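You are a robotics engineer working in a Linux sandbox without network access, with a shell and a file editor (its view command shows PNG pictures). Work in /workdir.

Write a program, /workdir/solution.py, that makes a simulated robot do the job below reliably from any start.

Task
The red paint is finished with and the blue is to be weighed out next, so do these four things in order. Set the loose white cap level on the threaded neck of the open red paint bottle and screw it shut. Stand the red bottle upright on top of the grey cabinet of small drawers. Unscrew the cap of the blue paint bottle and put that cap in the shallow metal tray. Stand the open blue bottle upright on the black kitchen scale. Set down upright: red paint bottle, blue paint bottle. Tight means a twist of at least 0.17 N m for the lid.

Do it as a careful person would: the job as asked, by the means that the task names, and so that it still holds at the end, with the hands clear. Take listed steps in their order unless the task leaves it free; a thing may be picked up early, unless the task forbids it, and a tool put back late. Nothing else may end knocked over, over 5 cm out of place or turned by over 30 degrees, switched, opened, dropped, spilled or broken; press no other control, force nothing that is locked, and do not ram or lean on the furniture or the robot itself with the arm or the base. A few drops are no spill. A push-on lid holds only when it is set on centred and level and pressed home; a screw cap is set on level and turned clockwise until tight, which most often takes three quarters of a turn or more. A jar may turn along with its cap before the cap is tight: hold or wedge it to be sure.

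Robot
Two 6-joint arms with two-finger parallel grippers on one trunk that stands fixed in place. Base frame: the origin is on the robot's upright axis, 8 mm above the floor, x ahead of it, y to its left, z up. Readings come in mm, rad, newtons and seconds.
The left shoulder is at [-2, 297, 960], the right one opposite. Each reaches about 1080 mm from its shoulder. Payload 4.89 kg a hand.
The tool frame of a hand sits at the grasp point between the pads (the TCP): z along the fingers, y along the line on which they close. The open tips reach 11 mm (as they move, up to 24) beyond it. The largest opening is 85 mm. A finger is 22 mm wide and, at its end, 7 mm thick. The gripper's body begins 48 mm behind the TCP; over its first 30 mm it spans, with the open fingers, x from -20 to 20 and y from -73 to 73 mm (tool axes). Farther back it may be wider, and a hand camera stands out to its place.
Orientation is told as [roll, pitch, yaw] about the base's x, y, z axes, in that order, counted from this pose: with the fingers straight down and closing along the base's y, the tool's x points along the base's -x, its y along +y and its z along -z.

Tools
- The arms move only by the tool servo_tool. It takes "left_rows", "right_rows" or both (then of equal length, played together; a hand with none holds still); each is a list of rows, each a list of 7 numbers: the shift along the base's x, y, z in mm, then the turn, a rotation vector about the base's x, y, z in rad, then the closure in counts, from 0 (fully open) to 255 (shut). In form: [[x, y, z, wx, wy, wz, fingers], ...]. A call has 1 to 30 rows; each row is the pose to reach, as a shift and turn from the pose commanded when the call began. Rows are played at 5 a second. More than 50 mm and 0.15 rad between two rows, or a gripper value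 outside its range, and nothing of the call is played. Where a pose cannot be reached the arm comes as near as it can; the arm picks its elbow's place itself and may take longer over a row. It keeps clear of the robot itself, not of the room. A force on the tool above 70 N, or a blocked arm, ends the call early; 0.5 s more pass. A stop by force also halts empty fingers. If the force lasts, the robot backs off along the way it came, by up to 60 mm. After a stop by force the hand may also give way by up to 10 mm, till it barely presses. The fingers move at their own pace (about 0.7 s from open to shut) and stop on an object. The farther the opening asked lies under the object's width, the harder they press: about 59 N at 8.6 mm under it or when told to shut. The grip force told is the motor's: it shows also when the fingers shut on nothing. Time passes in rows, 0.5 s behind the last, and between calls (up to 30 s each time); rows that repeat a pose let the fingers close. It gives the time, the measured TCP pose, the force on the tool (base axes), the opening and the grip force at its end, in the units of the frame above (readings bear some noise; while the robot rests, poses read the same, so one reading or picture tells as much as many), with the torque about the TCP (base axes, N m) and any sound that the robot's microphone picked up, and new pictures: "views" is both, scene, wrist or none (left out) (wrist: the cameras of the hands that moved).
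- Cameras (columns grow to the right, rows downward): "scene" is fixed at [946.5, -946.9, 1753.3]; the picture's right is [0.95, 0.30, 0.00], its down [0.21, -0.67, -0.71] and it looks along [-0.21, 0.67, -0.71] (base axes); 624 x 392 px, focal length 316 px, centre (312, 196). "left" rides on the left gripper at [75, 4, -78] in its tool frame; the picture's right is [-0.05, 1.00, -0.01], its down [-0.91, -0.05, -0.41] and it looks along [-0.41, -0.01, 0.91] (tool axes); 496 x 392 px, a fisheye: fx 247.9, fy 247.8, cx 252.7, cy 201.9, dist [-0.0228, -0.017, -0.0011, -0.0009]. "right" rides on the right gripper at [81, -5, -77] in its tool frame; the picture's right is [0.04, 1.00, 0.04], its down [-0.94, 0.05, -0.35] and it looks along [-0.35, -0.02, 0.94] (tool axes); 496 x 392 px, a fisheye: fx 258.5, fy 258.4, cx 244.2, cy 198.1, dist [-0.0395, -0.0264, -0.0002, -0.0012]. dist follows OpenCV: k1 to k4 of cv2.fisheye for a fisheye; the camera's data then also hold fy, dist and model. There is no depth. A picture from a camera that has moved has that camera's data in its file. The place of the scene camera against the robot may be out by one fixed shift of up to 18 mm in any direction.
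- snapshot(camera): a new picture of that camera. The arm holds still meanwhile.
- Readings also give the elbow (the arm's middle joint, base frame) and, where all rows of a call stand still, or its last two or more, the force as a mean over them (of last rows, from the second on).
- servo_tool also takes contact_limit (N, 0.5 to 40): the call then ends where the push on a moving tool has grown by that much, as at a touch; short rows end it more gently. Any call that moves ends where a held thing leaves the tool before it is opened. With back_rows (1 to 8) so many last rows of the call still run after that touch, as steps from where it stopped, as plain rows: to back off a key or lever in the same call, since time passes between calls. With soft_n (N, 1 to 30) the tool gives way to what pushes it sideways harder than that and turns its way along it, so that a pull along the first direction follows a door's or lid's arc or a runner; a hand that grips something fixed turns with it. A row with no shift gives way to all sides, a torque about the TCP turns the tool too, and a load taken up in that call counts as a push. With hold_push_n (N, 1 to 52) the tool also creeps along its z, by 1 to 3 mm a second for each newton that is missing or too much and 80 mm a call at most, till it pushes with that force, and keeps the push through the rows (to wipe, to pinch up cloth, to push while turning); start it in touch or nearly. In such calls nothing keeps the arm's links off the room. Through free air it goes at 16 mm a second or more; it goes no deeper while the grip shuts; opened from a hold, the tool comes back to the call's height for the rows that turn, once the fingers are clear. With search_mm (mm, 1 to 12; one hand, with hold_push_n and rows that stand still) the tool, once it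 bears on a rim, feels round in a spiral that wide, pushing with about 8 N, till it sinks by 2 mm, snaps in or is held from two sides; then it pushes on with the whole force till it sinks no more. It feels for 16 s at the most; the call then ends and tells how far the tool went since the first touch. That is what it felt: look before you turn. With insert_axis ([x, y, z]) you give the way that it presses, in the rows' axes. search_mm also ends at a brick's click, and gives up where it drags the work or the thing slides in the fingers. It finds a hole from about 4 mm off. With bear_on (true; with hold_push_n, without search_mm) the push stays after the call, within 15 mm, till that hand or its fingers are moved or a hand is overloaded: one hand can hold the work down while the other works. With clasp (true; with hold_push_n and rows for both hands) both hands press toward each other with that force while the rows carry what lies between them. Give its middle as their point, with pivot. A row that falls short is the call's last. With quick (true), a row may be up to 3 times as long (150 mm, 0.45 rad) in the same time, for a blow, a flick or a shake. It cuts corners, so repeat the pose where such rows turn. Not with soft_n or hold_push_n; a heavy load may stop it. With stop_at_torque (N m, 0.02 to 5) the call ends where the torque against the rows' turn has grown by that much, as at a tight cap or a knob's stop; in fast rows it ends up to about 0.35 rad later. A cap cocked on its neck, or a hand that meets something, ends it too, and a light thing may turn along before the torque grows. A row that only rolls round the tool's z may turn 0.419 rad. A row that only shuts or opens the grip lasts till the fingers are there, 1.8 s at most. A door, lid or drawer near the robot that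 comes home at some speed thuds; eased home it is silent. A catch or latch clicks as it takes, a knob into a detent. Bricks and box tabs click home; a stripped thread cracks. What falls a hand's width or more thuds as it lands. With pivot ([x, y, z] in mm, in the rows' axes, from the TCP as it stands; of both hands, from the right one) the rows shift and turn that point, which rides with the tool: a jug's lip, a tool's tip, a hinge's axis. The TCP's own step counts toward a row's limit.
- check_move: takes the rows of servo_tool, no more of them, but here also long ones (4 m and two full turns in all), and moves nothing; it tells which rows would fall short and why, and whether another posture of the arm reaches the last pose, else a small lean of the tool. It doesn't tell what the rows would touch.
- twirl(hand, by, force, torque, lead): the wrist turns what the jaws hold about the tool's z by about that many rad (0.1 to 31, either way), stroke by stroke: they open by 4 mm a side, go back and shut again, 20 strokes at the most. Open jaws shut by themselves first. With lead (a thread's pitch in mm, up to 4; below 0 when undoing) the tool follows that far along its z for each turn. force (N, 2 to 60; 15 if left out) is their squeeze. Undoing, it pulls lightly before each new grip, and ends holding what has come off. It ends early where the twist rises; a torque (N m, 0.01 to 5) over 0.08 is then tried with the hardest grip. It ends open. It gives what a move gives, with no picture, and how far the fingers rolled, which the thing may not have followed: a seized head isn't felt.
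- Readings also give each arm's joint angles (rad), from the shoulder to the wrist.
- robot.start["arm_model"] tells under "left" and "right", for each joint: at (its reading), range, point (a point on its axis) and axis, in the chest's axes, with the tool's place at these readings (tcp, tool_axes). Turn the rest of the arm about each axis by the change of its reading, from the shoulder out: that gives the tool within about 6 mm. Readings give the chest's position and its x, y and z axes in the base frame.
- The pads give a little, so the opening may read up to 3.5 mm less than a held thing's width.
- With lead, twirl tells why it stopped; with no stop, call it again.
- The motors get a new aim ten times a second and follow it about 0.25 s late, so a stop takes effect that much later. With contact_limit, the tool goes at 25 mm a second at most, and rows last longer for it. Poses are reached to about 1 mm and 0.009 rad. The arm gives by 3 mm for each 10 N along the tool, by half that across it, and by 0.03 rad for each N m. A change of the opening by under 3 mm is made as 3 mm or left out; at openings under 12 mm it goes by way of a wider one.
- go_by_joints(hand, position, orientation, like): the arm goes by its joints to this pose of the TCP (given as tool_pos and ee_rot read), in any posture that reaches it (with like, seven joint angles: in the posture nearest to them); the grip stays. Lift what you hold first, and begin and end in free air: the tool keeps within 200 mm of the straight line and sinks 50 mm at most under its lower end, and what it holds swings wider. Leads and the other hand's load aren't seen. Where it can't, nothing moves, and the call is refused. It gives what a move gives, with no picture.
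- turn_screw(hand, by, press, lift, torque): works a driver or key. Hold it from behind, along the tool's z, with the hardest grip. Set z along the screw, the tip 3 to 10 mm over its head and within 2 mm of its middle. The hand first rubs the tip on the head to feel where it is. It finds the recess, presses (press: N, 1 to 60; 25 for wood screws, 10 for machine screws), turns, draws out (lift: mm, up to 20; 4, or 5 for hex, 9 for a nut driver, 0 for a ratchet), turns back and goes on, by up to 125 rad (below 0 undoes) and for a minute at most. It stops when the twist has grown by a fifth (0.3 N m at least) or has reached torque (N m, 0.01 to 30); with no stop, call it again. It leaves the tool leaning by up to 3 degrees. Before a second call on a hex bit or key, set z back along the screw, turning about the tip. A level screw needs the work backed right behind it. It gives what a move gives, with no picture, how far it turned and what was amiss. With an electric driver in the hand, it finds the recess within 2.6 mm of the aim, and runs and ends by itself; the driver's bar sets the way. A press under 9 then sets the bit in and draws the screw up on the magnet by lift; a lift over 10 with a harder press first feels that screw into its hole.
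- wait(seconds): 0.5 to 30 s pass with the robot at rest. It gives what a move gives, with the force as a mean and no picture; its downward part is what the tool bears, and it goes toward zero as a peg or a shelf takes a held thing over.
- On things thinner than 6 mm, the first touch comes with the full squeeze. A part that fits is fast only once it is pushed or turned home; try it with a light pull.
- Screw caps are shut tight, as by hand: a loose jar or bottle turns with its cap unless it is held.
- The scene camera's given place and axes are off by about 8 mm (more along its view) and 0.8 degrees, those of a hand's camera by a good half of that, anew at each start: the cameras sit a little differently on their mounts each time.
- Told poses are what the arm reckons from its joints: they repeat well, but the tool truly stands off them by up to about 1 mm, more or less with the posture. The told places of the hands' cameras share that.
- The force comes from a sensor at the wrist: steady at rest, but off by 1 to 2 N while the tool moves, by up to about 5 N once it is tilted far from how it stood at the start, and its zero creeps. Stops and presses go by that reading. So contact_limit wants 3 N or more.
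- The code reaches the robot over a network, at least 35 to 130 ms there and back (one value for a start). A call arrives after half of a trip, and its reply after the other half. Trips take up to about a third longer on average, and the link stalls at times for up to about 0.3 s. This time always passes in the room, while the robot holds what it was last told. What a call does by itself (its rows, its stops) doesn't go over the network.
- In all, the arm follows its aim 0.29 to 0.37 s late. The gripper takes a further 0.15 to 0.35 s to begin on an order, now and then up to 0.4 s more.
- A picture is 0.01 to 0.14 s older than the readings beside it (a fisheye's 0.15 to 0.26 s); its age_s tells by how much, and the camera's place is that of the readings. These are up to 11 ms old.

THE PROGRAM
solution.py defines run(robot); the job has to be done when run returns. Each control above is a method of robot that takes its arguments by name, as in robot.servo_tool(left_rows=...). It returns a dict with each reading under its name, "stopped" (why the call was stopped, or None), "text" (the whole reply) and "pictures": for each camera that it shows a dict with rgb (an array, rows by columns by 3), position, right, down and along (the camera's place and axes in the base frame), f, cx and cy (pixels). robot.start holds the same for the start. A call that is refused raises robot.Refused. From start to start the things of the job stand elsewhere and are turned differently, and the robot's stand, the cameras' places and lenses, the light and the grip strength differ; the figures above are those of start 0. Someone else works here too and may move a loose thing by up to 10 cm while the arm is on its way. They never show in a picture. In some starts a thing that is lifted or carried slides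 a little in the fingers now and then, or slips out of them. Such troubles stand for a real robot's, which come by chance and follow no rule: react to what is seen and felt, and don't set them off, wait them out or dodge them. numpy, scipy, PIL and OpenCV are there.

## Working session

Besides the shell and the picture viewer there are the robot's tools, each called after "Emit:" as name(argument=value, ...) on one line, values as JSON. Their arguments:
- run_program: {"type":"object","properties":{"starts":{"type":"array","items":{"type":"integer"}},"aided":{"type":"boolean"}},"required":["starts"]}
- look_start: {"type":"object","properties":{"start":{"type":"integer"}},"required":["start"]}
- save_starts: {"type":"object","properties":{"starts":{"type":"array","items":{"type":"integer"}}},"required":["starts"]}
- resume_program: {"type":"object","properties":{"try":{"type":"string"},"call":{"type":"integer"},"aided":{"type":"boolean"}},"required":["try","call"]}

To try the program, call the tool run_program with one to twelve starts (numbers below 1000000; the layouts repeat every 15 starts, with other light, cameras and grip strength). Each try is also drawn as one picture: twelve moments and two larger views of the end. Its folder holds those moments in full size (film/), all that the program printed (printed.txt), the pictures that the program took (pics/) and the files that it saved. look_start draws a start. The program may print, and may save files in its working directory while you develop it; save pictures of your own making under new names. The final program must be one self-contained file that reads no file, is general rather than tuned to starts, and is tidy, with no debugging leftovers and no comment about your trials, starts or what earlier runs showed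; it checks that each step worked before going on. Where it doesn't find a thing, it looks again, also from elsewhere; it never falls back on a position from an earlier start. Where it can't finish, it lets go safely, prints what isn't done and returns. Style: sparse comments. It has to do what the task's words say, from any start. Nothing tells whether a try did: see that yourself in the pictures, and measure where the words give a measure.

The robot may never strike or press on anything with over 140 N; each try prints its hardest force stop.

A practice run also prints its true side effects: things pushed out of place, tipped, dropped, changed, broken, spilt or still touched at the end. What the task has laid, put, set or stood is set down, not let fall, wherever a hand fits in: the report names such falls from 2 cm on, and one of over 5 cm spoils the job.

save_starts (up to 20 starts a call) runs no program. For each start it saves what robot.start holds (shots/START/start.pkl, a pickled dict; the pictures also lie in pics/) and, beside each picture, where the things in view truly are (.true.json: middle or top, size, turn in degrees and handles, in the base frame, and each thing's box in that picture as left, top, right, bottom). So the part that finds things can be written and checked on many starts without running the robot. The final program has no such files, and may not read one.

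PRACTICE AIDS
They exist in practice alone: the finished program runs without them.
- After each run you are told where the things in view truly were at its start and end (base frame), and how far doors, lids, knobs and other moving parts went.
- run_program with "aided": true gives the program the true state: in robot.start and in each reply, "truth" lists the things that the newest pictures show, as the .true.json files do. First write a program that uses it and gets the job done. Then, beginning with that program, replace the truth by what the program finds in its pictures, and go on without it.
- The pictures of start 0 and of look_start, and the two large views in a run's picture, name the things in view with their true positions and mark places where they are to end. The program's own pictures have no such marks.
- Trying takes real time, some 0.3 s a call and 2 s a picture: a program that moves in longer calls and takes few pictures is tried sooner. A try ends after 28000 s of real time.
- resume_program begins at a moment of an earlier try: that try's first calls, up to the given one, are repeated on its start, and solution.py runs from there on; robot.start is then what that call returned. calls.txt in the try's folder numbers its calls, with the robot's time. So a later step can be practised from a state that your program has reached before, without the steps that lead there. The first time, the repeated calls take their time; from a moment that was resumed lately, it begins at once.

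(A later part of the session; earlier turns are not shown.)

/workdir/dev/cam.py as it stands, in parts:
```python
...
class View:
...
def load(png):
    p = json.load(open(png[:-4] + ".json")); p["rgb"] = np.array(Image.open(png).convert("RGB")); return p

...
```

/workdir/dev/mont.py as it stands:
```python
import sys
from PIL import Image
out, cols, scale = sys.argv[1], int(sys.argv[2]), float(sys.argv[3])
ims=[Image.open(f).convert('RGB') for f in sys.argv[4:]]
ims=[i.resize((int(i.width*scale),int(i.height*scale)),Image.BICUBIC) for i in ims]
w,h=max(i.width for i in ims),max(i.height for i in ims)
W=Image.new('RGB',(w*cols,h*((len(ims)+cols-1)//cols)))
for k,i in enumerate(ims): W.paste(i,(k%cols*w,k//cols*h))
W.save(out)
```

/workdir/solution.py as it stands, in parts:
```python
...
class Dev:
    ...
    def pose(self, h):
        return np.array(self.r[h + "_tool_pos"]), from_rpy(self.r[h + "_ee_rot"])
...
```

View /workdir/tmp/m.png

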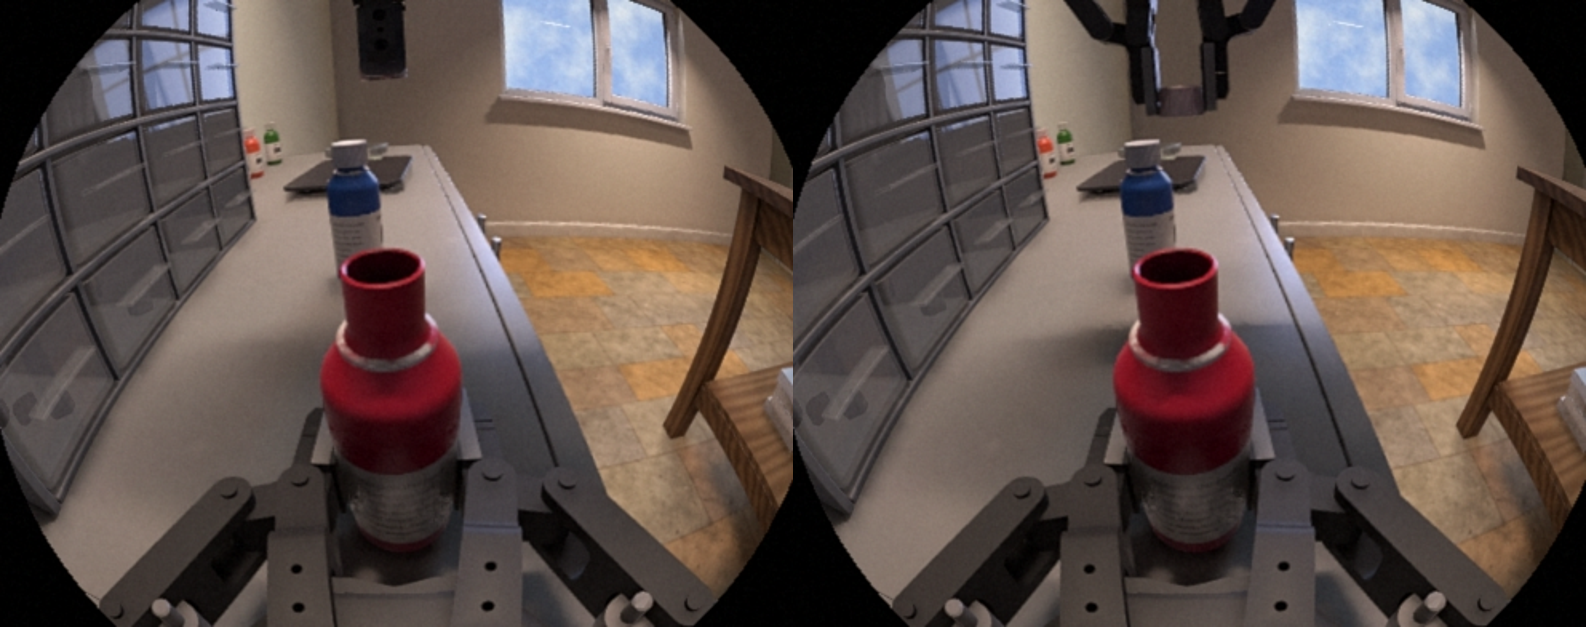

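```bash
cd /workdir
mkdir -p src; cat > build.sh <<'EOF'
#!/bin/bash
cd /workdir
python3 - "$@" <<'PY'
import glob, sys
parts = [open(f).read().strip("\n") for f in sorted(glob.glob("src/*.py")) + sys.argv[1:]]
open("solution.py", "w").write("\n\n\n".join(parts) + "\n")
PY
python3 -m py_compile solution.py && wc -l solution.py
EOF
chmod +x build.sh
cat > src/10_head.py <<'EOF'
"""Cap the red paint and stand it on the cabinet; uncap the blue paint and stand it on the scale.

One hand fetches, carries and turns; the other holds each bottle on the counter meanwhile.
A pose is [x, y, z, heading, lean, roll]: the fingers lean from straight down toward the
heading, and at roll 0 the hand's camera trails behind them. Units are mm, rad, N and N m.
"""
from dataclasses import dataclass, replace
from itertools import product

import cv2
import numpy as np
from scipy.optimize import least_squares, minimize
from scipy.spatial.transform import Rotation

UP = np.array([0.0, 0.0, 1.0])
DOWN = np.diag([-1.0, 1.0, -1.0])
FULL_OPENING = 85.3


class Trouble(Exception):
    """A step did not work out."""


def norm(v):
    return np.linalg.norm(v, axis=-1)


def wrap(angle):
    return (angle + np.pi) % (2 * np.pi) - np.pi


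def level(angle):
    """Horizontal unit vectors."""
    return np.stack([np.cos(angle), np.sin(angle), np.zeros_like(angle)], -1)


def grid(*axes):
    return np.array(list(product(*axes)), float)


def tool_axes(pose):
    return Rotation.from_euler("ZYZ", np.asarray(pose)[..., 3:] * [1, -1, 1]).as_matrix() @ DOWN


def shifted(pose, shift):
    moved = np.array(pose, float)
    moved[..., :3] += shift
    return moved


def backed(pose, distance):
    return shifted(pose, -distance * tool_axes(pose)[..., 2])


def poses_at(point, angles):
    return np.hstack([np.broadcast_to(point, (len(angles), 3)), angles])


def tip_reach(opening):
    return 24.0 - 13.0 * (opening / FULL_OPENING) ** 3


@dataclass
class Solid:
    """An upright box or cylinder, given by the middle of its foot."""
    foot: np.ndarray
    height: float
    half: tuple = (0.0, 0.0)
    yaw: float = 0.0
    radius: float = 0.0
    margin: float = 8.0

    @property
    def axes(self):
        return np.array([level(self.yaw), level(self.yaw + np.pi / 2), UP])

    def at(self, local):
        return self.foot + np.asarray(local) @ self.axes

    def local(self, points):
        return (points - self.foot) @ self.axes.T

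    def outside(self, points):
        """Signed distance from the outline as seen from above."""
        d = np.abs(self.local(points)[..., :2]) - self.half
        return norm(np.maximum(d, 0)) + np.minimum(d.max(-1), 0) - self.radius

    def distance(self, points):
        side = self.outside(points)
        rise = np.abs(points[..., 2] - self.foot[2] - self.height / 2) - self.height / 2
        return np.hypot(np.maximum(side, 0), np.maximum(rise, 0)) + np.minimum(np.maximum(side, rise), 0)
EOF
cat > src/20_arm.py <<'EOF'
class Arm:
    """Kinematics, clearance and motion of one arm."""

    def __init__(self, rig, name):
        self.rig, self.name = rig, name
        start = rig.reply
        model = start["arm_model"][name]
        chest = np.array(start["chest position"])
        points, axes = np.array(model["point"]) + chest, np.array(model["axis"])
        self.base, self.sign = points[0], axes[0][2]
        self.limits = np.delete(model["range"], 2, 0)
        self.offsets = (points[[1, 3, 5]] - self.base) @ axes[1]
        self.upper = norm(np.cross(points[3] - points[1], axes[1]))
        self.fore = norm(np.cross(points[4] - points[3], axes[1]))
        wrist = points[5] + axes[5] * ((points[6] - points[5]) @ axes[5])
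        self.link, self.hand = norm(wrist - points[5]), norm(model["tcp"] + chest - wrist)
        self.aim, self.aim_axes = self.position, self.axes
        self.camera = (start["pictures"][name]["position"] - self.aim) @ self.axes
        self.gaze = start["pictures"][name]["along"] @ self.axes
        self.pose = np.r_[self.aim, np.arctan2(-self.axes[1, 0], -self.axes[0, 0]), 0, 0]
        self.flipped = False
        self.opening = FULL_OPENING
        self.load = np.zeros((0, 4))

    def reading(self, what):
        return np.array(self.rig.reply[f"{self.name}_{what}"], float)

    @property
    def position(self):
        return self.reading("tool_pos")

    @property
    def axes(self):
        return Rotation.from_euler("xyz", self.reading("ee_rot")).as_matrix() @ DOWN

    @property
    def width(self):
        return float(self.reading("grip_width"))

    def solve(self, poses, flipped=None):
        """Joint angles for these poses, and how far each pose stays from the arm's limits."""
        axes = tool_axes(poses)
        wrist = poses[:, :3] - axes[:, :, 2] * self.hand - self.base
        out = np.sqrt(np.maximum(norm(wrist[:, :2]) ** 2 - self.offsets[2] ** 2, 1))
        swing = np.arctan2(wrist[:, 1], wrist[:, 0]) - np.arctan2(self.offsets[2], out)
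        m = Rotation.from_rotvec(-swing[:, None] * UP).as_matrix() @ axes @ DOWN
        pitch = np.arctan2(m[:, 0, 2], m[:, 2, 2])
        sway = -np.arcsin(np.clip(m[:, 1, 2], -1, 1))
        spin = np.arctan2(m[:, 1, 0], m[:, 1, 1])
        if self.flipped if flipped is None else flipped:
            pitch, sway, spin = pitch + np.pi, np.pi - sway, spin + np.pi
        r, h = out - self.link * np.cos(pitch), wrist[:, 2] + self.link * np.sin(pitch)
        bend = (r * r + h * h - self.upper ** 2 - self.fore ** 2) / (2 * self.upper * self.fore)
        elbow = np.arccos(np.clip(bend, -1, 1))
        lift = np.arctan2(r, h) - np.arctan2(self.fore * np.sin(elbow), self.upper + self.fore * np.cos(elbow))
        middle = self.limits[3].mean()
        q = np.stack([wrap(self.sign * swing), lift, elbow, wrap(lift + elbow - pitch - middle) + middle,
                      wrap(np.pi / 2 - self.sign * sway), wrap(-self.sign * spin)], -1)
        spare = np.minimum(q - self.limits[:, 0], self.limits[:, 1] - q) - [0.1, 0.1, 0.12, 0.1, 0.1, 0.04]
        return q, np.min([spare.min(-1), np.abs(np.cos(sway)) - 0.3, (out - 130) / 200], axis=0)

    def hand_spheres(self, opening):
        tip, y = tip_reach(opening), opening / 2
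        finger = [(x, y + dy, tip - dz, r) for x in (-6, 6)
                  for dy, dz, r in ((3, 5, 5), (4, 14, 6), (7, 25, 7), (11, 38, 9))]
        finger += [(0, y + 22, tip - 48, 14), (0, 50, -66, 23), (0, 17, -70, 22)]
        body = [(0, 0, -112, 39), (0, 0, -150, 41), (0, 0, -195, 41),
                (*(self.camera - 12 * self.gaze), 30), (*(self.camera * 0.7 - 55 * UP), 26)]
        return np.vstack([finger, np.multiply(finger, [1, -1, 1, 1]), body])

    def link_spheres(self, q):
        """Spheres round the links, from the base out, and the tool's place and axes."""
        swing = self.sign * q[:, 0]
        out, side = level(swing), level(swing + np.pi / 2)

        def along(angle):
            return out * np.sin(angle)[:, None] + UP * np.cos(angle)[:, None]

        upper, fore = self.upper * along(q[:, 1]), self.fore * along(q[:, 1] + q[:, 2])
        pitch = q[:, 1] + q[:, 2] - q[:, 3]
        link = self.link * along(pitch + np.pi / 2)
        turn = np.stack([pitch, self.sign * (np.pi / 2 - q[:, 4]), -self.sign * q[:, 5]], -1)
        axes = (Rotation.from_rotvec(swing[:, None] * UP) * Rotation.from_euler("YXZ", turn)).as_matrix() @ DOWN
        shoulder, elbow, end = (self.base + side * offset for offset in self.offsets)
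        elbow, end = elbow + upper, end + upper + fore
        spheres = [(self.base + 0 * out, 68), (self.base + 0 * out - 90 * UP, 70)]
        spheres += [(shoulder + upper * k, r) for k, r in ((0, 70), (.2, 50), (.4, 48), (.6, 48), (.8, 50), (1, 70))]
        spheres += [(elbow + fore * k, r) for k, r in ((0, 68), (.2, 45), (.35, 42), (.5, 42), (.65, 42), (.8, 42), (1, 52))]
        spheres += [((elbow + fore + end) / 2, 44), (end, 54), (end + link / 2, 44), (end + link, 54)]
        centres = np.stack([centre for centre, _ in spheres], 1)
        return centres, np.array([r for _, r in spheres], float), end + link + axes[:, :, 2] * self.hand, axes

    def spheres(self, q, opening, load):
        centres, radii, tcp, axes = self.link_spheres(q)
        hand = np.vstack([self.hand_spheres(opening), load])
        return np.concatenate([centres, tcp[:, None] + hand[:, :3] @ axes.transpose(0, 2, 1)], 1), np.r_[radii, hand[:, 3]]

    def body(self):
        centres, radii = self.spheres(np.delete(self.reading("joint angles"), 2)[None], self.width, self.load[:0])
        return centres[0], radii

    def joint_clearance(self, q, ignore=(), opening=None, load=None, others=None):
        centres, radii = self.spheres(q, max(self.opening, self.width) if opening is None else opening,
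                                      self.load if load is None else load)
        gap = np.full(len(q), np.inf)
        for name, solid in self.rig.solids.items():
            if name not in ignore:
                gap = np.minimum(gap, (solid.distance(centres[:, 3:]) - radii[3:]).min(1) - solid.margin)
        own = norm(centres[:, 18:, None] - centres[:, None, :7]) - radii[18:, None] - radii[:7]
        gap = np.minimum(gap, own.min((1, 2)) - 10)
        for centre, radius in zip(*(others or self.rig.partner(self).body())):
            gap = np.minimum(gap, (norm(centres - centre) - radii).min(1) - radius - 3)
        return gap

    def clearance(self, poses, flipped=None, **conditions):
        """Room to spare at each pose; far below zero where it is out of reach."""
        q, spare = self.solve(poses, flipped)
        gap = np.where(spare > 0, 6 + 120 * spare, -1000)
        if (spare > 0).any():
            gap[spare > 0] = np.minimum(gap[spare > 0], self.joint_clearance(q[spare > 0], **conditions))
        return gap

    def effort(self, poses):
        now = np.delete(self.reading("joint angles"), 2)
        return np.abs(self.solve(poses)[0] - now) @ [1, 1, 1, 0.5, 0.5, 0.3]

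    @staticmethod
    def sample(stops, step):
        path = [stops[0][None]]
        for a, b in zip(stops, stops[1:]):
            turn = np.hypot(abs(b[3] - a[3]) + abs(b[5] - a[5]), b[4] - a[4])
            count = max(1, int(np.ceil(max(norm(b[:3] - a[:3]), 330 * turn) / step)))
            path.append(np.linspace(a, b, count + 1)[1:])
        return np.vstack(path)

    def route(self, goal, **conditions):
        """The cheapest clear way to the goal: straight, over the top, or round by the robot's side."""
        start, ways = self.pose, []
        for turns in (0, -1, 1):
            end = np.array(goal, float)
            end[3] = start[3] + wrap(end[3] - start[3]) + 2 * np.pi * turns
            spin = self.solve(self.sample([start, end], 40))[0][:, 5]
            if turns and abs(end[3] - start[3]) > 6.2:
                continue
            penalty = 1000 * (np.abs(np.diff(spin)).max() > 3)
            ways.append((penalty, [start, end]))
            home = self.base + level(np.arctan2(*((start + end)[:2] / 2 - self.base[:2])[::-1])) * 480
            for rise in (25, 70, 130, 200, 300):
                top = max(min(start[2], end[2]) + rise, start[2], end[2])
                a, b = shifted(start, UP * (top - start[2])), shifted(end, UP * (top - end[2]))
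                ways.append((penalty, [start, a, b, end]))
                for pull in (0.5, 1.0):
                    mid = (a + b) / 2
                    mid[:2] += pull * (home[:2] - mid[:2])
                    ways += [(penalty, [start, a, mid, b, end]), (penalty, [start, mid, end]),
                             (penalty, [start, a, mid, end]), (penalty, [start, mid, b, end])]
        paths = [self.sample(stops, 14) for _, stops in ways]
        floor = self.clearance(np.array([start, goal]), **conditions)
        best, best_cost = None, np.inf
        for cost, i in sorted((penalty + len(path), i) for i, ((penalty, _), path) in enumerate(zip(ways, paths))):
            if cost >= best_cost:
                break
            q, spare = self.solve(paths[i])
            if spare[1:].min() <= min(0, spare[0] - 0.01) or np.abs(np.diff(q, axis=0)).max() > 0.45:
                continue
            gap = self.joint_clearance(q, **conditions)
            steps = np.arange(len(q))
            wanted = np.minimum(25, np.minimum(floor[0] + 4 * steps, floor[1] + 4 * steps[::-1]))
            cost += 2 * max(0, (wanted - gap).max())
            if (gap >= np.minimum(0, max(floor[0], -30) - 2 + steps // 2)).all() and cost < best_cost:
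                best, best_cost = ways[i][1], cost
        return best

    def play(self, poses, **options):
        """Send one call's worth of poses and keep track of the commanded pose."""
        poses = np.array(poses)
        axes = tool_axes(poses)
        turns = Rotation.from_matrix(axes @ self.aim_axes.T).as_rotvec()
        closure = np.full((len(poses), 1), np.clip(255 * (1 - self.opening / FULL_OPENING), 0, 255))
        rows = np.hstack([poses[:, :3] - self.aim, turns, closure])
        stopped = self.rig.call("servo_tool", **{self.name + "_rows": rows.tolist()}, **options)["stopped"]
        self.pose, self.aim, self.aim_axes = poses[-1], poses[-1, :3], axes[-1]
        if stopped or "hold_push_n" in options or norm(self.position - self.aim) > 4:
            misses = norm(poses[:, :3] - self.position) + 100 * norm((axes - self.axes).reshape(-1, 9))
            self.pose = poses[misses.argmin()]
            self.resync()
        return stopped

    def resync(self):
        self.aim, self.aim_axes = self.position, self.axes
        error = Rotation.from_matrix(tool_axes(self.pose).T @ self.axes).as_rotvec()
        self.pose = np.r_[self.aim, self.pose[3:]]
        if abs(error[2]) > 0.02:
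            self.pose[5 if self.pose[4] else 3] -= error[2]

    def follow(self, stops, step=32, **options):
        """Go through the stops with an eased start and end; returns why it was cut short, if it was."""
        fine = self.sample([self.pose] + [b for a, b in zip([self.pose] + stops, stops) if norm(b - a) > 1e-6], step / 4)
        last = len(fine) - 1
        marks = [min(1, last)]
        while marks[-1] < last:
            marks.append(marks[-1] + min(4, len(marks) + 1, (last - marks[-1] + 1) // 2))
        for part in np.array_split(fine[marks], -(-len(marks) // 26)):
            stopped = self.play(part, **options)
            if stopped:
                return stopped
        return None

    def line(self, goal, step=20, **options):
        goal = np.array(goal, float)
        goal[3] = self.pose[3] + wrap(goal[3] - self.pose[3])
        stopped = self.follow([goal], step, **options)
        if stopped or norm(self.position - goal[:3]) > 6:
            raise Trouble(f"the {self.name} hand was stopped: {stopped}")

    def travel(self, goal, step=32, **conditions):
        stops = self.route(goal, **conditions)
        if stops is None:
            raise Trouble(f"no clear way for the {self.name} hand")
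        stopped = self.follow(stops[1:], step)
        if stopped or norm(self.position - goal[:3]) > 6:
            raise Trouble(f"the {self.name} hand was stopped: {stopped}")

    def feel(self, shift, force=4):
        """Creep along the shift; True if something was touched."""
        count = int(np.clip(norm(shift) / 1.5, 2, 30))
        stopped = self.play(np.linspace(self.pose, shifted(self.pose, shift), count + 1)[1:], contact_limit=force)
        if stopped and "force on the tool changed" not in stopped:
            raise Trouble(f"the {self.name} hand was stopped: {stopped}")
        return bool(stopped)

    def grip(self, opening):
        self.opening = opening
        self.play([self.pose])
        return self.width

    def flip_to(self, pose):
        """Swing the wrist over into its other posture."""
        q = self.solve(pose[None], flipped=True)[0][0]
        angles = Rotation.from_matrix(tool_axes(pose) @ DOWN).as_euler("xyz")
        self.rig.call("go_by_joints", hand=self.name, position=pose[:3].tolist(), orientation=angles.tolist(),
                      like=np.insert(q, 2, 0).tolist())
        if np.abs(np.delete(self.reading("joint angles"), 2) - q).max() > 0.1:
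            raise Trouble(f"the {self.name} wrist did not swing over")
        self.flipped, self.pose, self.aim, self.aim_axes = True, pose, pose[:3], tool_axes(pose)


class Rig:
    """The robot, its last readings, and the solids that its arms must keep clear of."""

    def __init__(self, robot):
        self.robot, self.reply = robot, robot.start
        self.arms = {name: Arm(self, name) for name in ("left", "right")}
        self.solids = {"shelf": Solid(np.array([30.0, 0, 750]), 50, (130, 540), margin=10),
                       "mast": Solid(np.array([-40.0, 0, 800]), 900, radius=30, margin=10)}

    def partner(self, arm):
        return next(other for other in self.arms.values() if other is not arm)

    def call(self, tool, **arguments):
        try:
            reply = getattr(self.robot, tool)(**arguments)
        except self.robot.Refused as refusal:
            raise Trouble(f"{tool} was refused: {refusal}") from None
        self.reply = {**self.reply, **reply}
        return reply
EOF
cd dev; python3 -c "
from cam import *
ims=[]
for f in ['../shots/16/pics/000_scene.png','../shots/0/pics/000_left.png','../shots/0/pics/000_right.png']:
    v=View(load(f))
    U,V=np.meshgrid(np.arange(-700,700,1.5),np.arange(-200,300,1.5))
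    im=v.sample(np.stack([V,U,U*0+797],-1))
    im=(255*(im.clip(0,255)/255)**0.6).astype(np.uint8)
    for y in range(-600,700,100):
        cv2.putText(im,str(y),(int((y+700)/1.5),325),0,0.35,(255,255,0))
        for x in range(-100,300,100): cv2.circle(im,(int((y+700)/1.5),int((x+200)/1.5)),1,(0,255,255),-1)
    for x in range(-100,300,100): cv2.putText(im,str(x),(0,int((x+200)/1.5)),0,0.35,(255,255,0))
    ims.append(im)
Image.fromarray(np.vstack(ims[:2])).save('../tmp/m.png')
"
```

```text
(no output)
```

View /workdir/tmp/m.png

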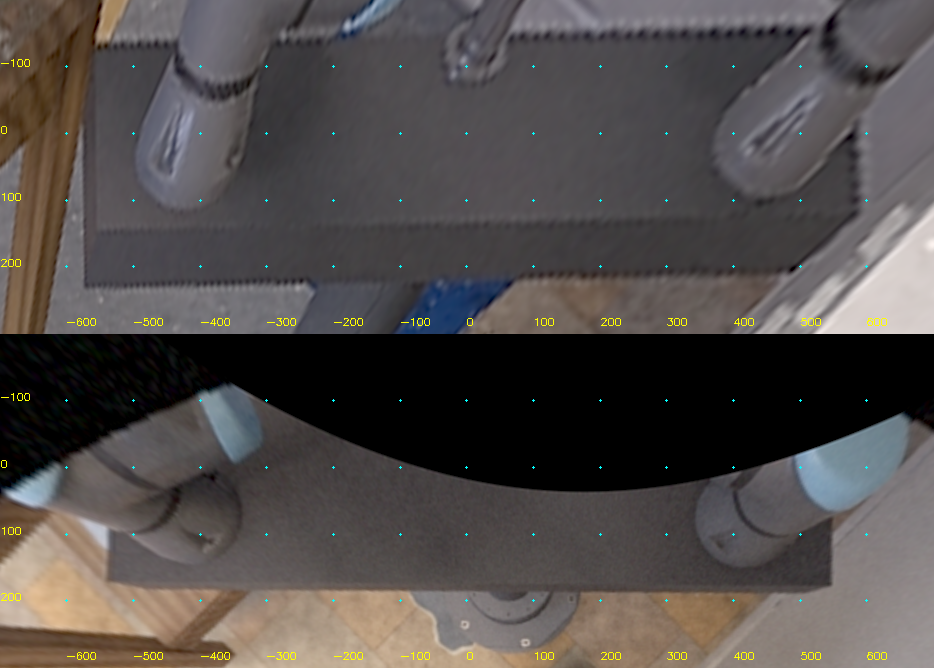

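```bash
cd /workdir; sed -i 's/Solid(np.array(\[30.0, 0, 750\]), 50, (130, 540), margin=10)/Solid(np.array([40.0, 0, 750]), 50, (140, 550), margin=10)/; s/np.array(\[-40.0, 0, 800\])/np.array([-60.0, 0, 800])/' src/20_arm.py
cat > dev/collect.py <<'EOF'
import pickle

def look_poses(arm, point, distance, headings, leans):
    angles = grid(headings, leans, [0])
    poses = poses_at(point, angles)
    axes = tool_axes(poses)
    out = []
    for sight in (arm.gaze, UP):
        out.append(shifted(poses, -axes @ (arm.camera + distance * sight)))
    return np.vstack(out)

def run(robot):
    rig = Rig(robot)
    L, R = rig.arms["left"], rig.arms["right"]
    T = {t["name"]: t for t in robot.start["truth"]}
    top = T["small parts cabinet top"]
    cab = Solid(np.array(top["top"]) - 300 * UP, 300, (200, 88), np.radians(top["yaw"]), margin=12)
    rig.solids.update(cabinet=cab, counter=Solid(cab.at([250, -122, -800]), 800, (500, 212), cab.yaw, margin=0),
                      wall=Solid(cab.at([0, 590, -800]), 3000, (3000, 500), cab.yaw, margin=25),
                      clutter=Solid(cab.at([250, -122, 0]), 105, (500, 212), cab.yaw, margin=5))
    shots = []
    def shot(tag, name="right"):
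        arm = rig.arms[name]
        arm.play([arm.pose], views="wrist")
        r = rig.reply
        for t in r["truth"]:
            T[t["name"] + ("" if t["name"] != "lid" else str(int(t["centre"][2] > cab.foot[2] + 50)))] = t
        shots.append(dict(tag=tag, name=name, pic=r["pictures"][name], reply={k: v for k, v in r.items() if k not in ("pictures", "truth", "text")}))
    def visit(poses, cost, tag):
        gap = R.clearance(poses)
        cost = cost + np.maximum(0, 30 - gap) / 30
        for i in np.argsort(cost):
            if gap[i] > 5:
                try:
                    R.travel(poses[i]); shot(tag); print(tag, np.round(poses[i], 2), round(gap[i])); return
                except Trouble as e:
                    print(tag, e)
        print(tag, "NO VIEW")
    L.travel(np.array([330, 250, 1300, 0, 0, 0.0]))
    wall = cab.yaw + np.pi / 2
    def view(point, distance, tag, heading=wall):
        poses = look_poses(R, point, distance, np.arange(-3.1, 3.1, 0.26), [-0.3, 0, 0.25, 0.5, 0.75])
        cam = poses[:, :3] + tool_axes(poses) @ R.camera
        steep = norm((cam - point)[:, :2]) / distance
        visit(poses, 2 * steep + 0.5 * np.abs(wrap(poses[:, 3] - heading)) + 0.1 * R.effort(poses), tag)
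    for u in (-60, 260, 580):
        view(cab.at([u, -190, 0]), 430, f"survey{u}")
    view(np.array(T["scrap tray"]["centre"]), 280, "tray", heading=cab.yaw + 0.7)
    for c in ("red", "blue"):
        p = np.array(T[c + " paint bottle"]["centre"]) + 17 * UP
        poses = backed(poses_at(p, grid(np.arange(-3.1, 3.1, 0.26), [0.3, 0.45], [0])), 110)
        visit(poses, 0.3 * R.effort(poses), c)
    cap = np.array(T["lid0"]["centre"]) if "lid0" in T else cab.at([-80, -250, 8])
    for h, lean, z in ((-1.4, 0, 200), (0, 0.4, 170), (1.4, 0, 200), (0.3, 0, 140)):
        poses = backed(poses_at(cap, grid(wall + h + np.arange(-1, 1.1, 0.1), [lean], [0])), z)
        visit(poses, np.abs(poses[:, 3] - wall - h), "cap")
    print({k: (v.get("centre"), v.get("tilt")) for k, v in T.items() if k.startswith("lid")}, cab.local(cap).round())
    if abs(top["yaw"] + 45) < 0.1:
        R.travel(np.array([560, -200, 1150, 0.785, 0, 0]))
        L.flip_to(np.array([380, 20, 1200, -0.88, 1.5, np.pi]))
        R.travel(np.array([520, -150, 1130, 0.69, 0, 0])); shot("side", "left")
        R.travel(np.array([520, -150, 1130, -0.88, 0, 0])); shot("side", "left")
    pickle.dump(dict(start=robot.start, shots=shots, truth=T), open("data.pkl", "wb"))
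EOF
./build.sh dev/collect.py
```

```text
424 solution.py
```

Emit:
run_program(starts=[0,5], aided=true)

```text
start 0: the program ran to its end; ended at 63 s after 27 calls; force stops 0; side effects: none; picture: runs/008_start0/film.png
truly, at the start (base frame, mm): red paint bottle middle [566.0, 84.0, 841.0], turned -4.0 degrees; small parts cabinet top top [756.0, 82.0, 1092.0], turned -45.0 degrees; blue paint bottle middle [616.0, -92.0, 841.0], turned -23.0 degrees; scrap tray middle [1093.0, -483.0, 803.0], turned -165.0 degrees; kitchen scale pan top [883.0, -303.0, 810.0], turned 38.0 degrees; top left small parts cabinet drawer middle [650.0, 181.0, 1040.0], slid to 0.0 (shut 0.0, open 125.0); top second small parts cabinet drawer middle [718.0, 113.0, 1040.0], slid to 0.0 (shut 0.0, open 125.0)
truly, at the end (base frame, mm): red paint bottle middle [566.0, 84.0, 841.0], turned -4.0 degrees; small parts cabinet top top [756.0, 82.0, 1092.0], turned -45.0 degrees; blue paint bottle middle [616.0, -92.0, 841.0], turned -23.0 degrees; scrap tray middle [1093.0, -483.0, 803.0], turned -165.0 degrees; kitchen scale pan top [883.0, -303.0, 810.0], turned 38.0 degrees; lid middle [616.0, -92.0, 886.0], turned -23.0 degrees; model brick middle [708.0, 68.0, 1027.0], turned 159.0 degrees; model brick middle [689.0, 114.0, 1027.0], turned -169.0 degrees; top second small parts cabinet drawer middle [718.0, 113.0, 1040.0], slid to 0.0 (shut 0.0, open 125.0); top third small parts cabinet drawer middle [787.0, 44.0, 1040.0], slid to 0.0 (shut 0.0, open 125.0); model brick middle [757.0, 26.0, 954.0], turned 105.0 degrees; lid middle [524.0, -34.0, 800.0], turned 43.0 degrees; top left small parts cabinet drawer middle [650.0, 181.0, 1040.0], slid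 to 0.0 (shut 0.0, open 125.0); second second small parts cabinet drawer middle [718.0, 113.0, 967.0], slid to 0.0 (shut 0.0, open 125.0); second third small parts cabinet drawer middle [787.0, 44.0, 967.0], slid to 0.0 (shut 0.0, open 125.0); top right small parts cabinet drawer middle [856.0, -24.0, 1040.0], slid to 0.0 (shut 0.0, open 125.0)
truly, parts that move: top left small parts cabinet drawer slides from 0 (shut) to 125 (open) mm: 0 at the start, 0 to 0 on the way, 0 at the end; top second small parts cabinet drawer slides from 0 (shut) to 125 (open) mm: 0 at the start, 0 to 0 on the way, 0 at the end; top third small parts cabinet drawer slides from 0 (shut) to 125 (open) mm: 0 at the start, 0 to 0 on the way, 0 at the end; second second small parts cabinet drawer slides from 0 (shut) to 125 (open) mm: 0 at the start, 0 to 0 on the way, 0 at the end; second left small parts cabinet drawer slides from 0 (shut) to 125 (open) mm: -0 at the start, -0 to -0 on the way, -0 at the end; second third small parts cabinet drawer slides from 0 (shut) to 125 (open) mm: 0 at the start, 0 to 0 on the way, 0 at the end; top right small parts cabinet drawer slides from 0 (shut) to 125 (open) mm: 0 at the start, 0 to 0 on the way, 0 at the end; third second small parts cabinet drawer slides from 0 (shut) to 125 (open) mm: 0 at the start, 0 to 0 on the way, 0 at the end
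survey-60 [6.32570e+02 5.13400e+01 1.14543e+03 8.00000e-01 0.00000e+00 0.00000e+00] 33
survey260 [ 800.34 -155.13 1145.43    1.58    0.      0.  ] 38
survey580 [ 9.45230e+02 -5.09200e+02  1.14105e+03  5.40000e-01  5.00000e-01
  0.00000e+00] 58
tray [ 1.01361e+03 -4.80170e+02  1.00714e+03  2.00000e-02  7.50000e-01
  0.00000e+00] 81
red [5.4335e+02 6.0680e+01 9.6309e+02 8.0000e-01 3.0000e-01 0.0000e+00] 49
blue [ 5.8812e+02 -1.0871e+02  9.6309e+02  5.4000e-01  3.0000e-01  0.0000e+00] 49
cap [ 5.24e+02 -3.40e+01  1.00e+03 -6.10e-01  0.00e+00  0.00e+00] 68
cap [ 4.7719e+02 -8.0810e+01  9.5658e+02  7.9000e-01  4.0000e-01  0.0000e+00] 42
cap [ 524.    -34.   1000.      2.19    0.      0.  ] 68
cap [524.   -34.   940.     1.09   0.     0.  ] 27
{'lid1': ([616.0, -92.0, 886.0], 0), 'lid0': ([524.0, -34.0, 800.0], 0)} [ -82. -246.    8.]

start 5: the program ran to its end; ended at 52 s after 22 calls; force stops 0; side effects: none; picture: runs/008_start5/film.png
truly, at the start (base frame, mm): red paint bottle middle [527.0, -699.0, 855.0], turned 46.0 degrees; small parts cabinet top top [641.0, -420.0, 1106.0], turned -88.0 degrees; blue paint bottle middle [406.0, -598.0, 855.0], turned 92.0 degrees; scrap tray middle [469.0, -1117.0, 817.0], turned 73.0 degrees; kitchen scale pan top [421.0, -901.0, 824.0], turned 19.0 degrees; model brick middle [590.0, -383.0, 1040.0], turned 100.0 degrees; top second small parts cabinet drawer middle [634.0, -371.0, 1053.0], slid to 0.0 (shut 0.0, open 125.0); top third small parts cabinet drawer middle [638.0, -468.0, 1053.0], slid to 0.0 (shut 0.0, open 125.0); top left small parts cabinet drawer middle [631.0, -275.0, 1053.0], slid to 0.0 (shut 0.0, open 125.0); top right small parts cabinet drawer middle [641.0, -565.0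, 1053.0], slid to 0.0 (shut 0.0, open 125.0); model brick middle [594.0, -480.0, 967.0], turned 79.0 degrees; second second small parts cabinet drawer middle [634.0, -371.0, 980.0], slid to 0.0 (shut 0.0, open 125.0); second third small parts cabinet drawer middle [638.0, -468.0, 980.0], slid to 0.0 (shut 0.0, open 125.0); lid middle [406.0, -598.0, 899.0], turned 92.0 degrees; second left small parts cabinet drawer middle [631.0, -275.0, 980.0], slid to -0.0 (shut 0.0, open 125.0); second right small parts cabinet drawer middle [641.0, -565.0, 980.0], slid to 0.0 (shut 0.0, open 125.0)
truly, at the end (base frame, mm): red paint bottle middle [527.0, -699.0, 855.0], turned 46.0 degrees; small parts cabinet top top [641.0, -420.0, 1106.0], turned -88.0 degrees; blue paint bottle middle [406.0, -598.0, 855.0], turned 92.0 degrees; scrap tray middle [469.0, -1117.0, 817.0], turned 73.0 degrees; kitchen scale pan top [421.0, -901.0, 824.0], turned 19.0 degrees; lid middle [382.0, -335.0, 814.0], turned 47.0 degrees; model brick middle [590.0, -383.0, 1040.0], turned 100.0 degrees; rubble stone middle [587.0, -356.0, 823.0], turned 54.0 degrees; rubble stone middle [586.0, -285.0, 823.0], turned 11.0 degrees; second second small parts cabinet drawer middle [634.0, -371.0, 980.0], slid to 0.0 (shut 0.0, open 125.0); third second small parts cabinet drawer middle [634.0, -371.0, 907.0], slid to 0.0 (shut 0.0, open 125.0); second left small parts cabinet drawer middle [631.0, -275.0, 980.0], slid to -0.0 (shut 0.0, open 125.0); lid middle [406.0, -598.0, 899.0], turned 92.0 degrees; third left small parts cabinet drawer middle [631.0, -275.0, 907.0], slid to 0.0 (shut 0.0, open 125.0); top second small parts cabinet drawer middle [634.0, -371.0, 1053.0], slid to 0.0 (shut 0.0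, open 125.0); top left small parts cabinet drawer middle [631.0, -275.0, 1053.0], slid to 0.0 (shut 0.0, open 125.0)
truly, parts that move: top second small parts cabinet drawer slides from 0 (shut) to 125 (open) mm: 0 at the start, 0 to 0 on the way, 0 at the end; top third small parts cabinet drawer slides from 0 (shut) to 125 (open) mm: 0 at the start, 0 to 0 on the way, 0 at the end; top left small parts cabinet drawer slides from 0 (shut) to 125 (open) mm: 0 at the start, 0 to 0 on the way, 0 at the end; top right small parts cabinet drawer slides from 0 (shut) to 125 (open) mm: 0 at the start, 0 to 0 on the way, 0 at the end; second second small parts cabinet drawer slides from 0 (shut) to 125 (open) mm: 0 at the start, 0 to 0 on the way, 0 at the end; second third small parts cabinet drawer slides from 0 (shut) to 125 (open) mm: 0 at the start, 0 to 0 on the way, 0 at the end; second left small parts cabinet drawer slides from 0 (shut) to 125 (open) mm: -0 at the start, -0 to -0 on the way, -0 at the end; second right small parts cabinet drawer slides from 0 (shut) to 125 (open) mm: 0 at the start, 0 to 0 on the way, 0 at the end
survey-60 [ 5.25660e+02 -3.69890e+02  1.15445e+03  2.00000e-02  0.00000e+00
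  0.00000e+00] 29
survey260 [ 5.36820e+02 -6.89690e+02  1.15445e+03  2.00000e-02  0.00000e+00
  0.00000e+00] 34
survey580 [ 5.47990e+02 -1.00950e+03  1.15445e+03  2.00000e-02  0.00000e+00
  0.00000e+00] 54
tray [ 5.45630e+02 -1.12022e+03  1.01545e+03  2.00000e-02  0.00000e+00
  0.00000e+00] 38
red [ 5.3973e+02 -7.4512e+02  9.7105e+02  1.8400e+00  4.5000e-01  0.0000e+00] 34
blue [ 4.1465e+02 -6.2934e+02  9.7709e+02  1.8400e+00  3.0000e-01  0.0000e+00] 33
cap [ 388.36 -348.77 1014.     -1.37    0.      0.  ] 68
cap [ 3.2447e+02 -3.3143e+02  9.7058e+02 -2.7000e-01  4.0000e-01  0.0000e+00] 18
cap [ 388.36 -348.77 1014.      1.43    0.      0.  ] 68
cap [ 3.8836e+02 -3.4877e+02  9.5400e+02  3.3000e-01  0.0000e+00  0.0000e+00] 27
{'lid': ([406.0, -598.0, 899.0], 0), 'lid1': ([406.0, -598.0, 899.0], 0), 'lid0': ([382.0, -335.0, 814.0], 0)} [ -80. -250.    8.]
```

```bash
cd /workdir; ls runs/008_start0; python3 dev/mont.py tmp/m.png 4 0.8 $(ls runs/008_start0/pics/*.png | grep -v 000_); python3 dev/mont.py tmp/m2.png 2 1.5 $(ls runs/008_start0/pics/*left.png | tail -2)
```

```text
calls.txt
data.pkl
film
film.png
pics
printed.txt
solution.py
```

View /workdir/tmp/m.png

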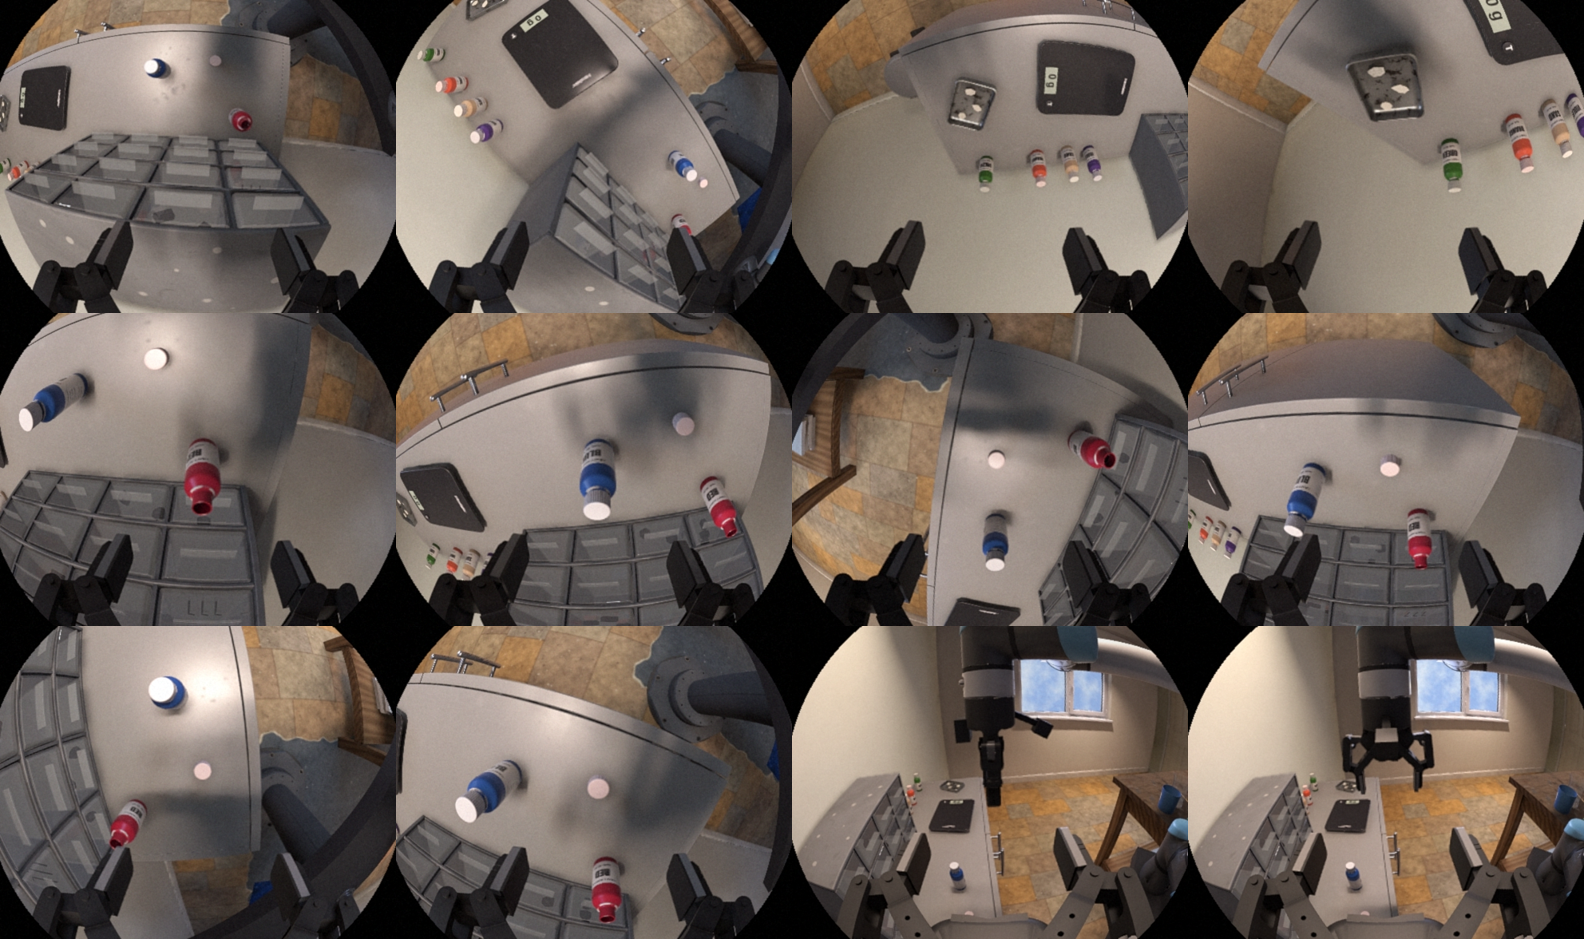

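```bash
cd /workdir; cat > dev/fake.py <<'EOF'
import sys, pickle, glob, types, importlib.util, numpy as np
sys.path.insert(0,'/workdir/dev')
def load_src(extra=()):
    m = types.ModuleType("sol"); sys.modules["sol"] = m
    exec(compile("\n\n".join(open(f).read() for f in sorted(glob.glob("/workdir/src/*.py")) + list(extra)), "sol", "exec"), m.__dict__)
    return m
class Fake:
    class Refused(Exception): pass
    def __init__(self, start): self.start = start
np.set_printoptions(precision=2, suppress=True, linewidth=200)
EOF
cd dev; python3 -c "
from fake import *
from cam import View,cv2,Image
S=load_src()
D=pickle.load(open('../runs/008_start0/data.pkl','rb'))
rig=S.Rig(Fake(D['start'])); R=rig.arms['right']
ims=[]
for k,sh in enumerate(D['shots'][-2:]):
    rig.reply=sh['reply']; v=View(sh['pic'])
    A,B=np.meshgrid(np.arange(-130,130,0.4),np.arange(-230,40,0.4))
    P=np.stack([A,A*0,B] if k==0 else [A*0,A,B],-1)
    im=v.sample(R.position+P@R.axes.T); im=(255*(im.clip(0,255)/255)**0.55).astype(np.uint8)
    for s in R.hand_spheres(85.3):
        cv2.circle(im,(int((s[k]+130)/0.4),int((s[2]+230)/0.4)),int(s[3]/0.4),(0,255,0),1)
    for a in range(-120,130,20):
        cv2.putText(im,str(a),(int((a+130)/0.4)-10,670),0,0.35,(255,255,0))
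    for b in range(-220,40,20): cv2.putText(im,str(b),(0,int((b+230)/0.4)+3),0,0.35,(255,255,0))
    ims.append(im)
print(R.camera,R.gaze)
Image.fromarray(np.hstack(ims)).save('../tmp/m.png')
"
```

```text
[ 81.12  -4.42 -76.57] [-0.35 -0.02  0.94]
```

View /workdir/tmp/m.png

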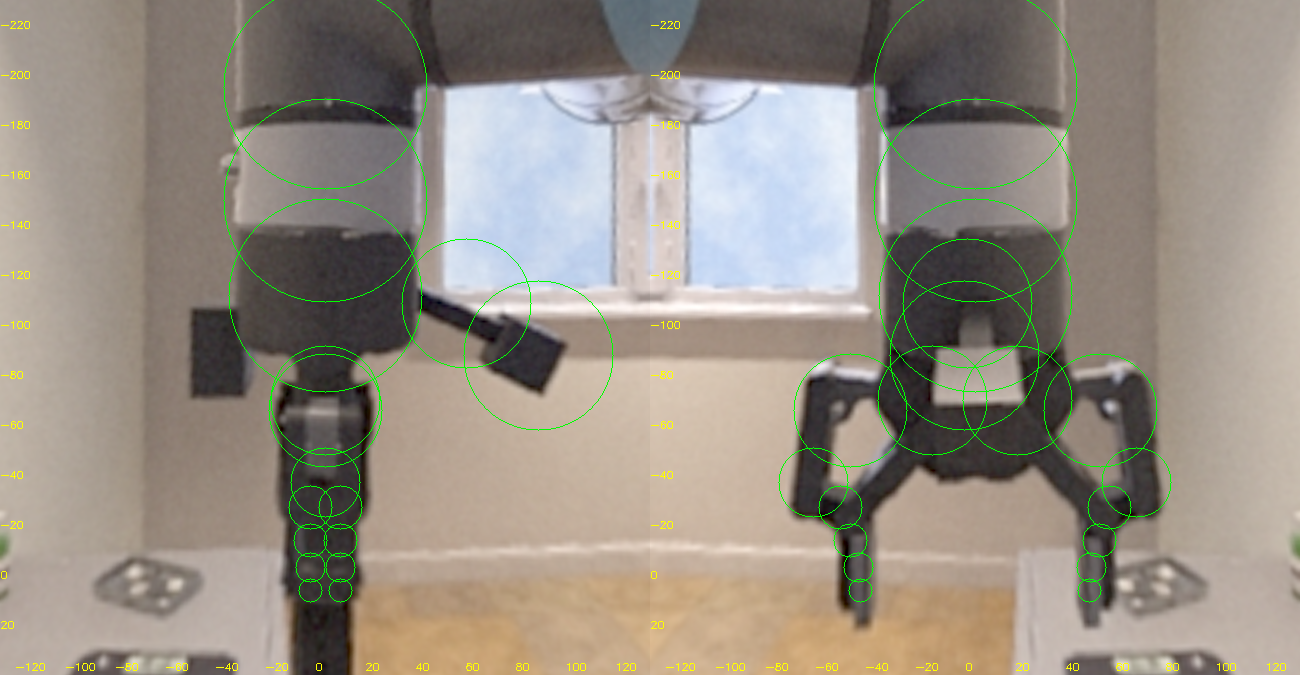

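```bash
cd /workdir; python3 - <<'EOF'
s=open('src/20_arm.py').read()
s=s.replace("((3, 5, 5), (4, 14, 6), (7, 25, 7), (11, 38, 9))","((5, 6, 6), (7, 14, 7), (8, 25, 8), (12, 38, 10))")
s=s.replace("(0, y + 22, tip - 48, 14)","(0, y + 20, tip - 46, 14)")
s=s.replace("""(0, 0, -195, 41),
                (*(self.camera - 12 * self.gaze), 30), (*(self.camera * 0.7 - 55 * UP), 26)]""","""(0, 0, -195, 41), (-42, 0, -90, 23),
                (*(self.camera - 11 * self.gaze), 25), (50, 0, -105, 16)]""")
open('src/20_arm.py','w').write(s)
s=open('dev/collect.py').read()
s=s.replace("; print(tag, np.round(poses[i], 2), round(gap[i]))","").replace("[u, -190, 0]), 430","[u, -230, 0]), 450").replace("np.maximum(0, 30 - gap) / 30","np.maximum(0, 50 - gap) / 30")
s=s.replace("if abs(top[\"yaw\"] + 45) < 0.1:","if False:").replace("""print({k: (v.get("centre"), v.get("tilt")) for k, v in T.items() if k.startswith("lid")}, cab.local(cap).round())""","")
open('dev/collect.py','w').write(s)
EOF
./build.sh dev/collect.py
```

```text
424 solution.py
```

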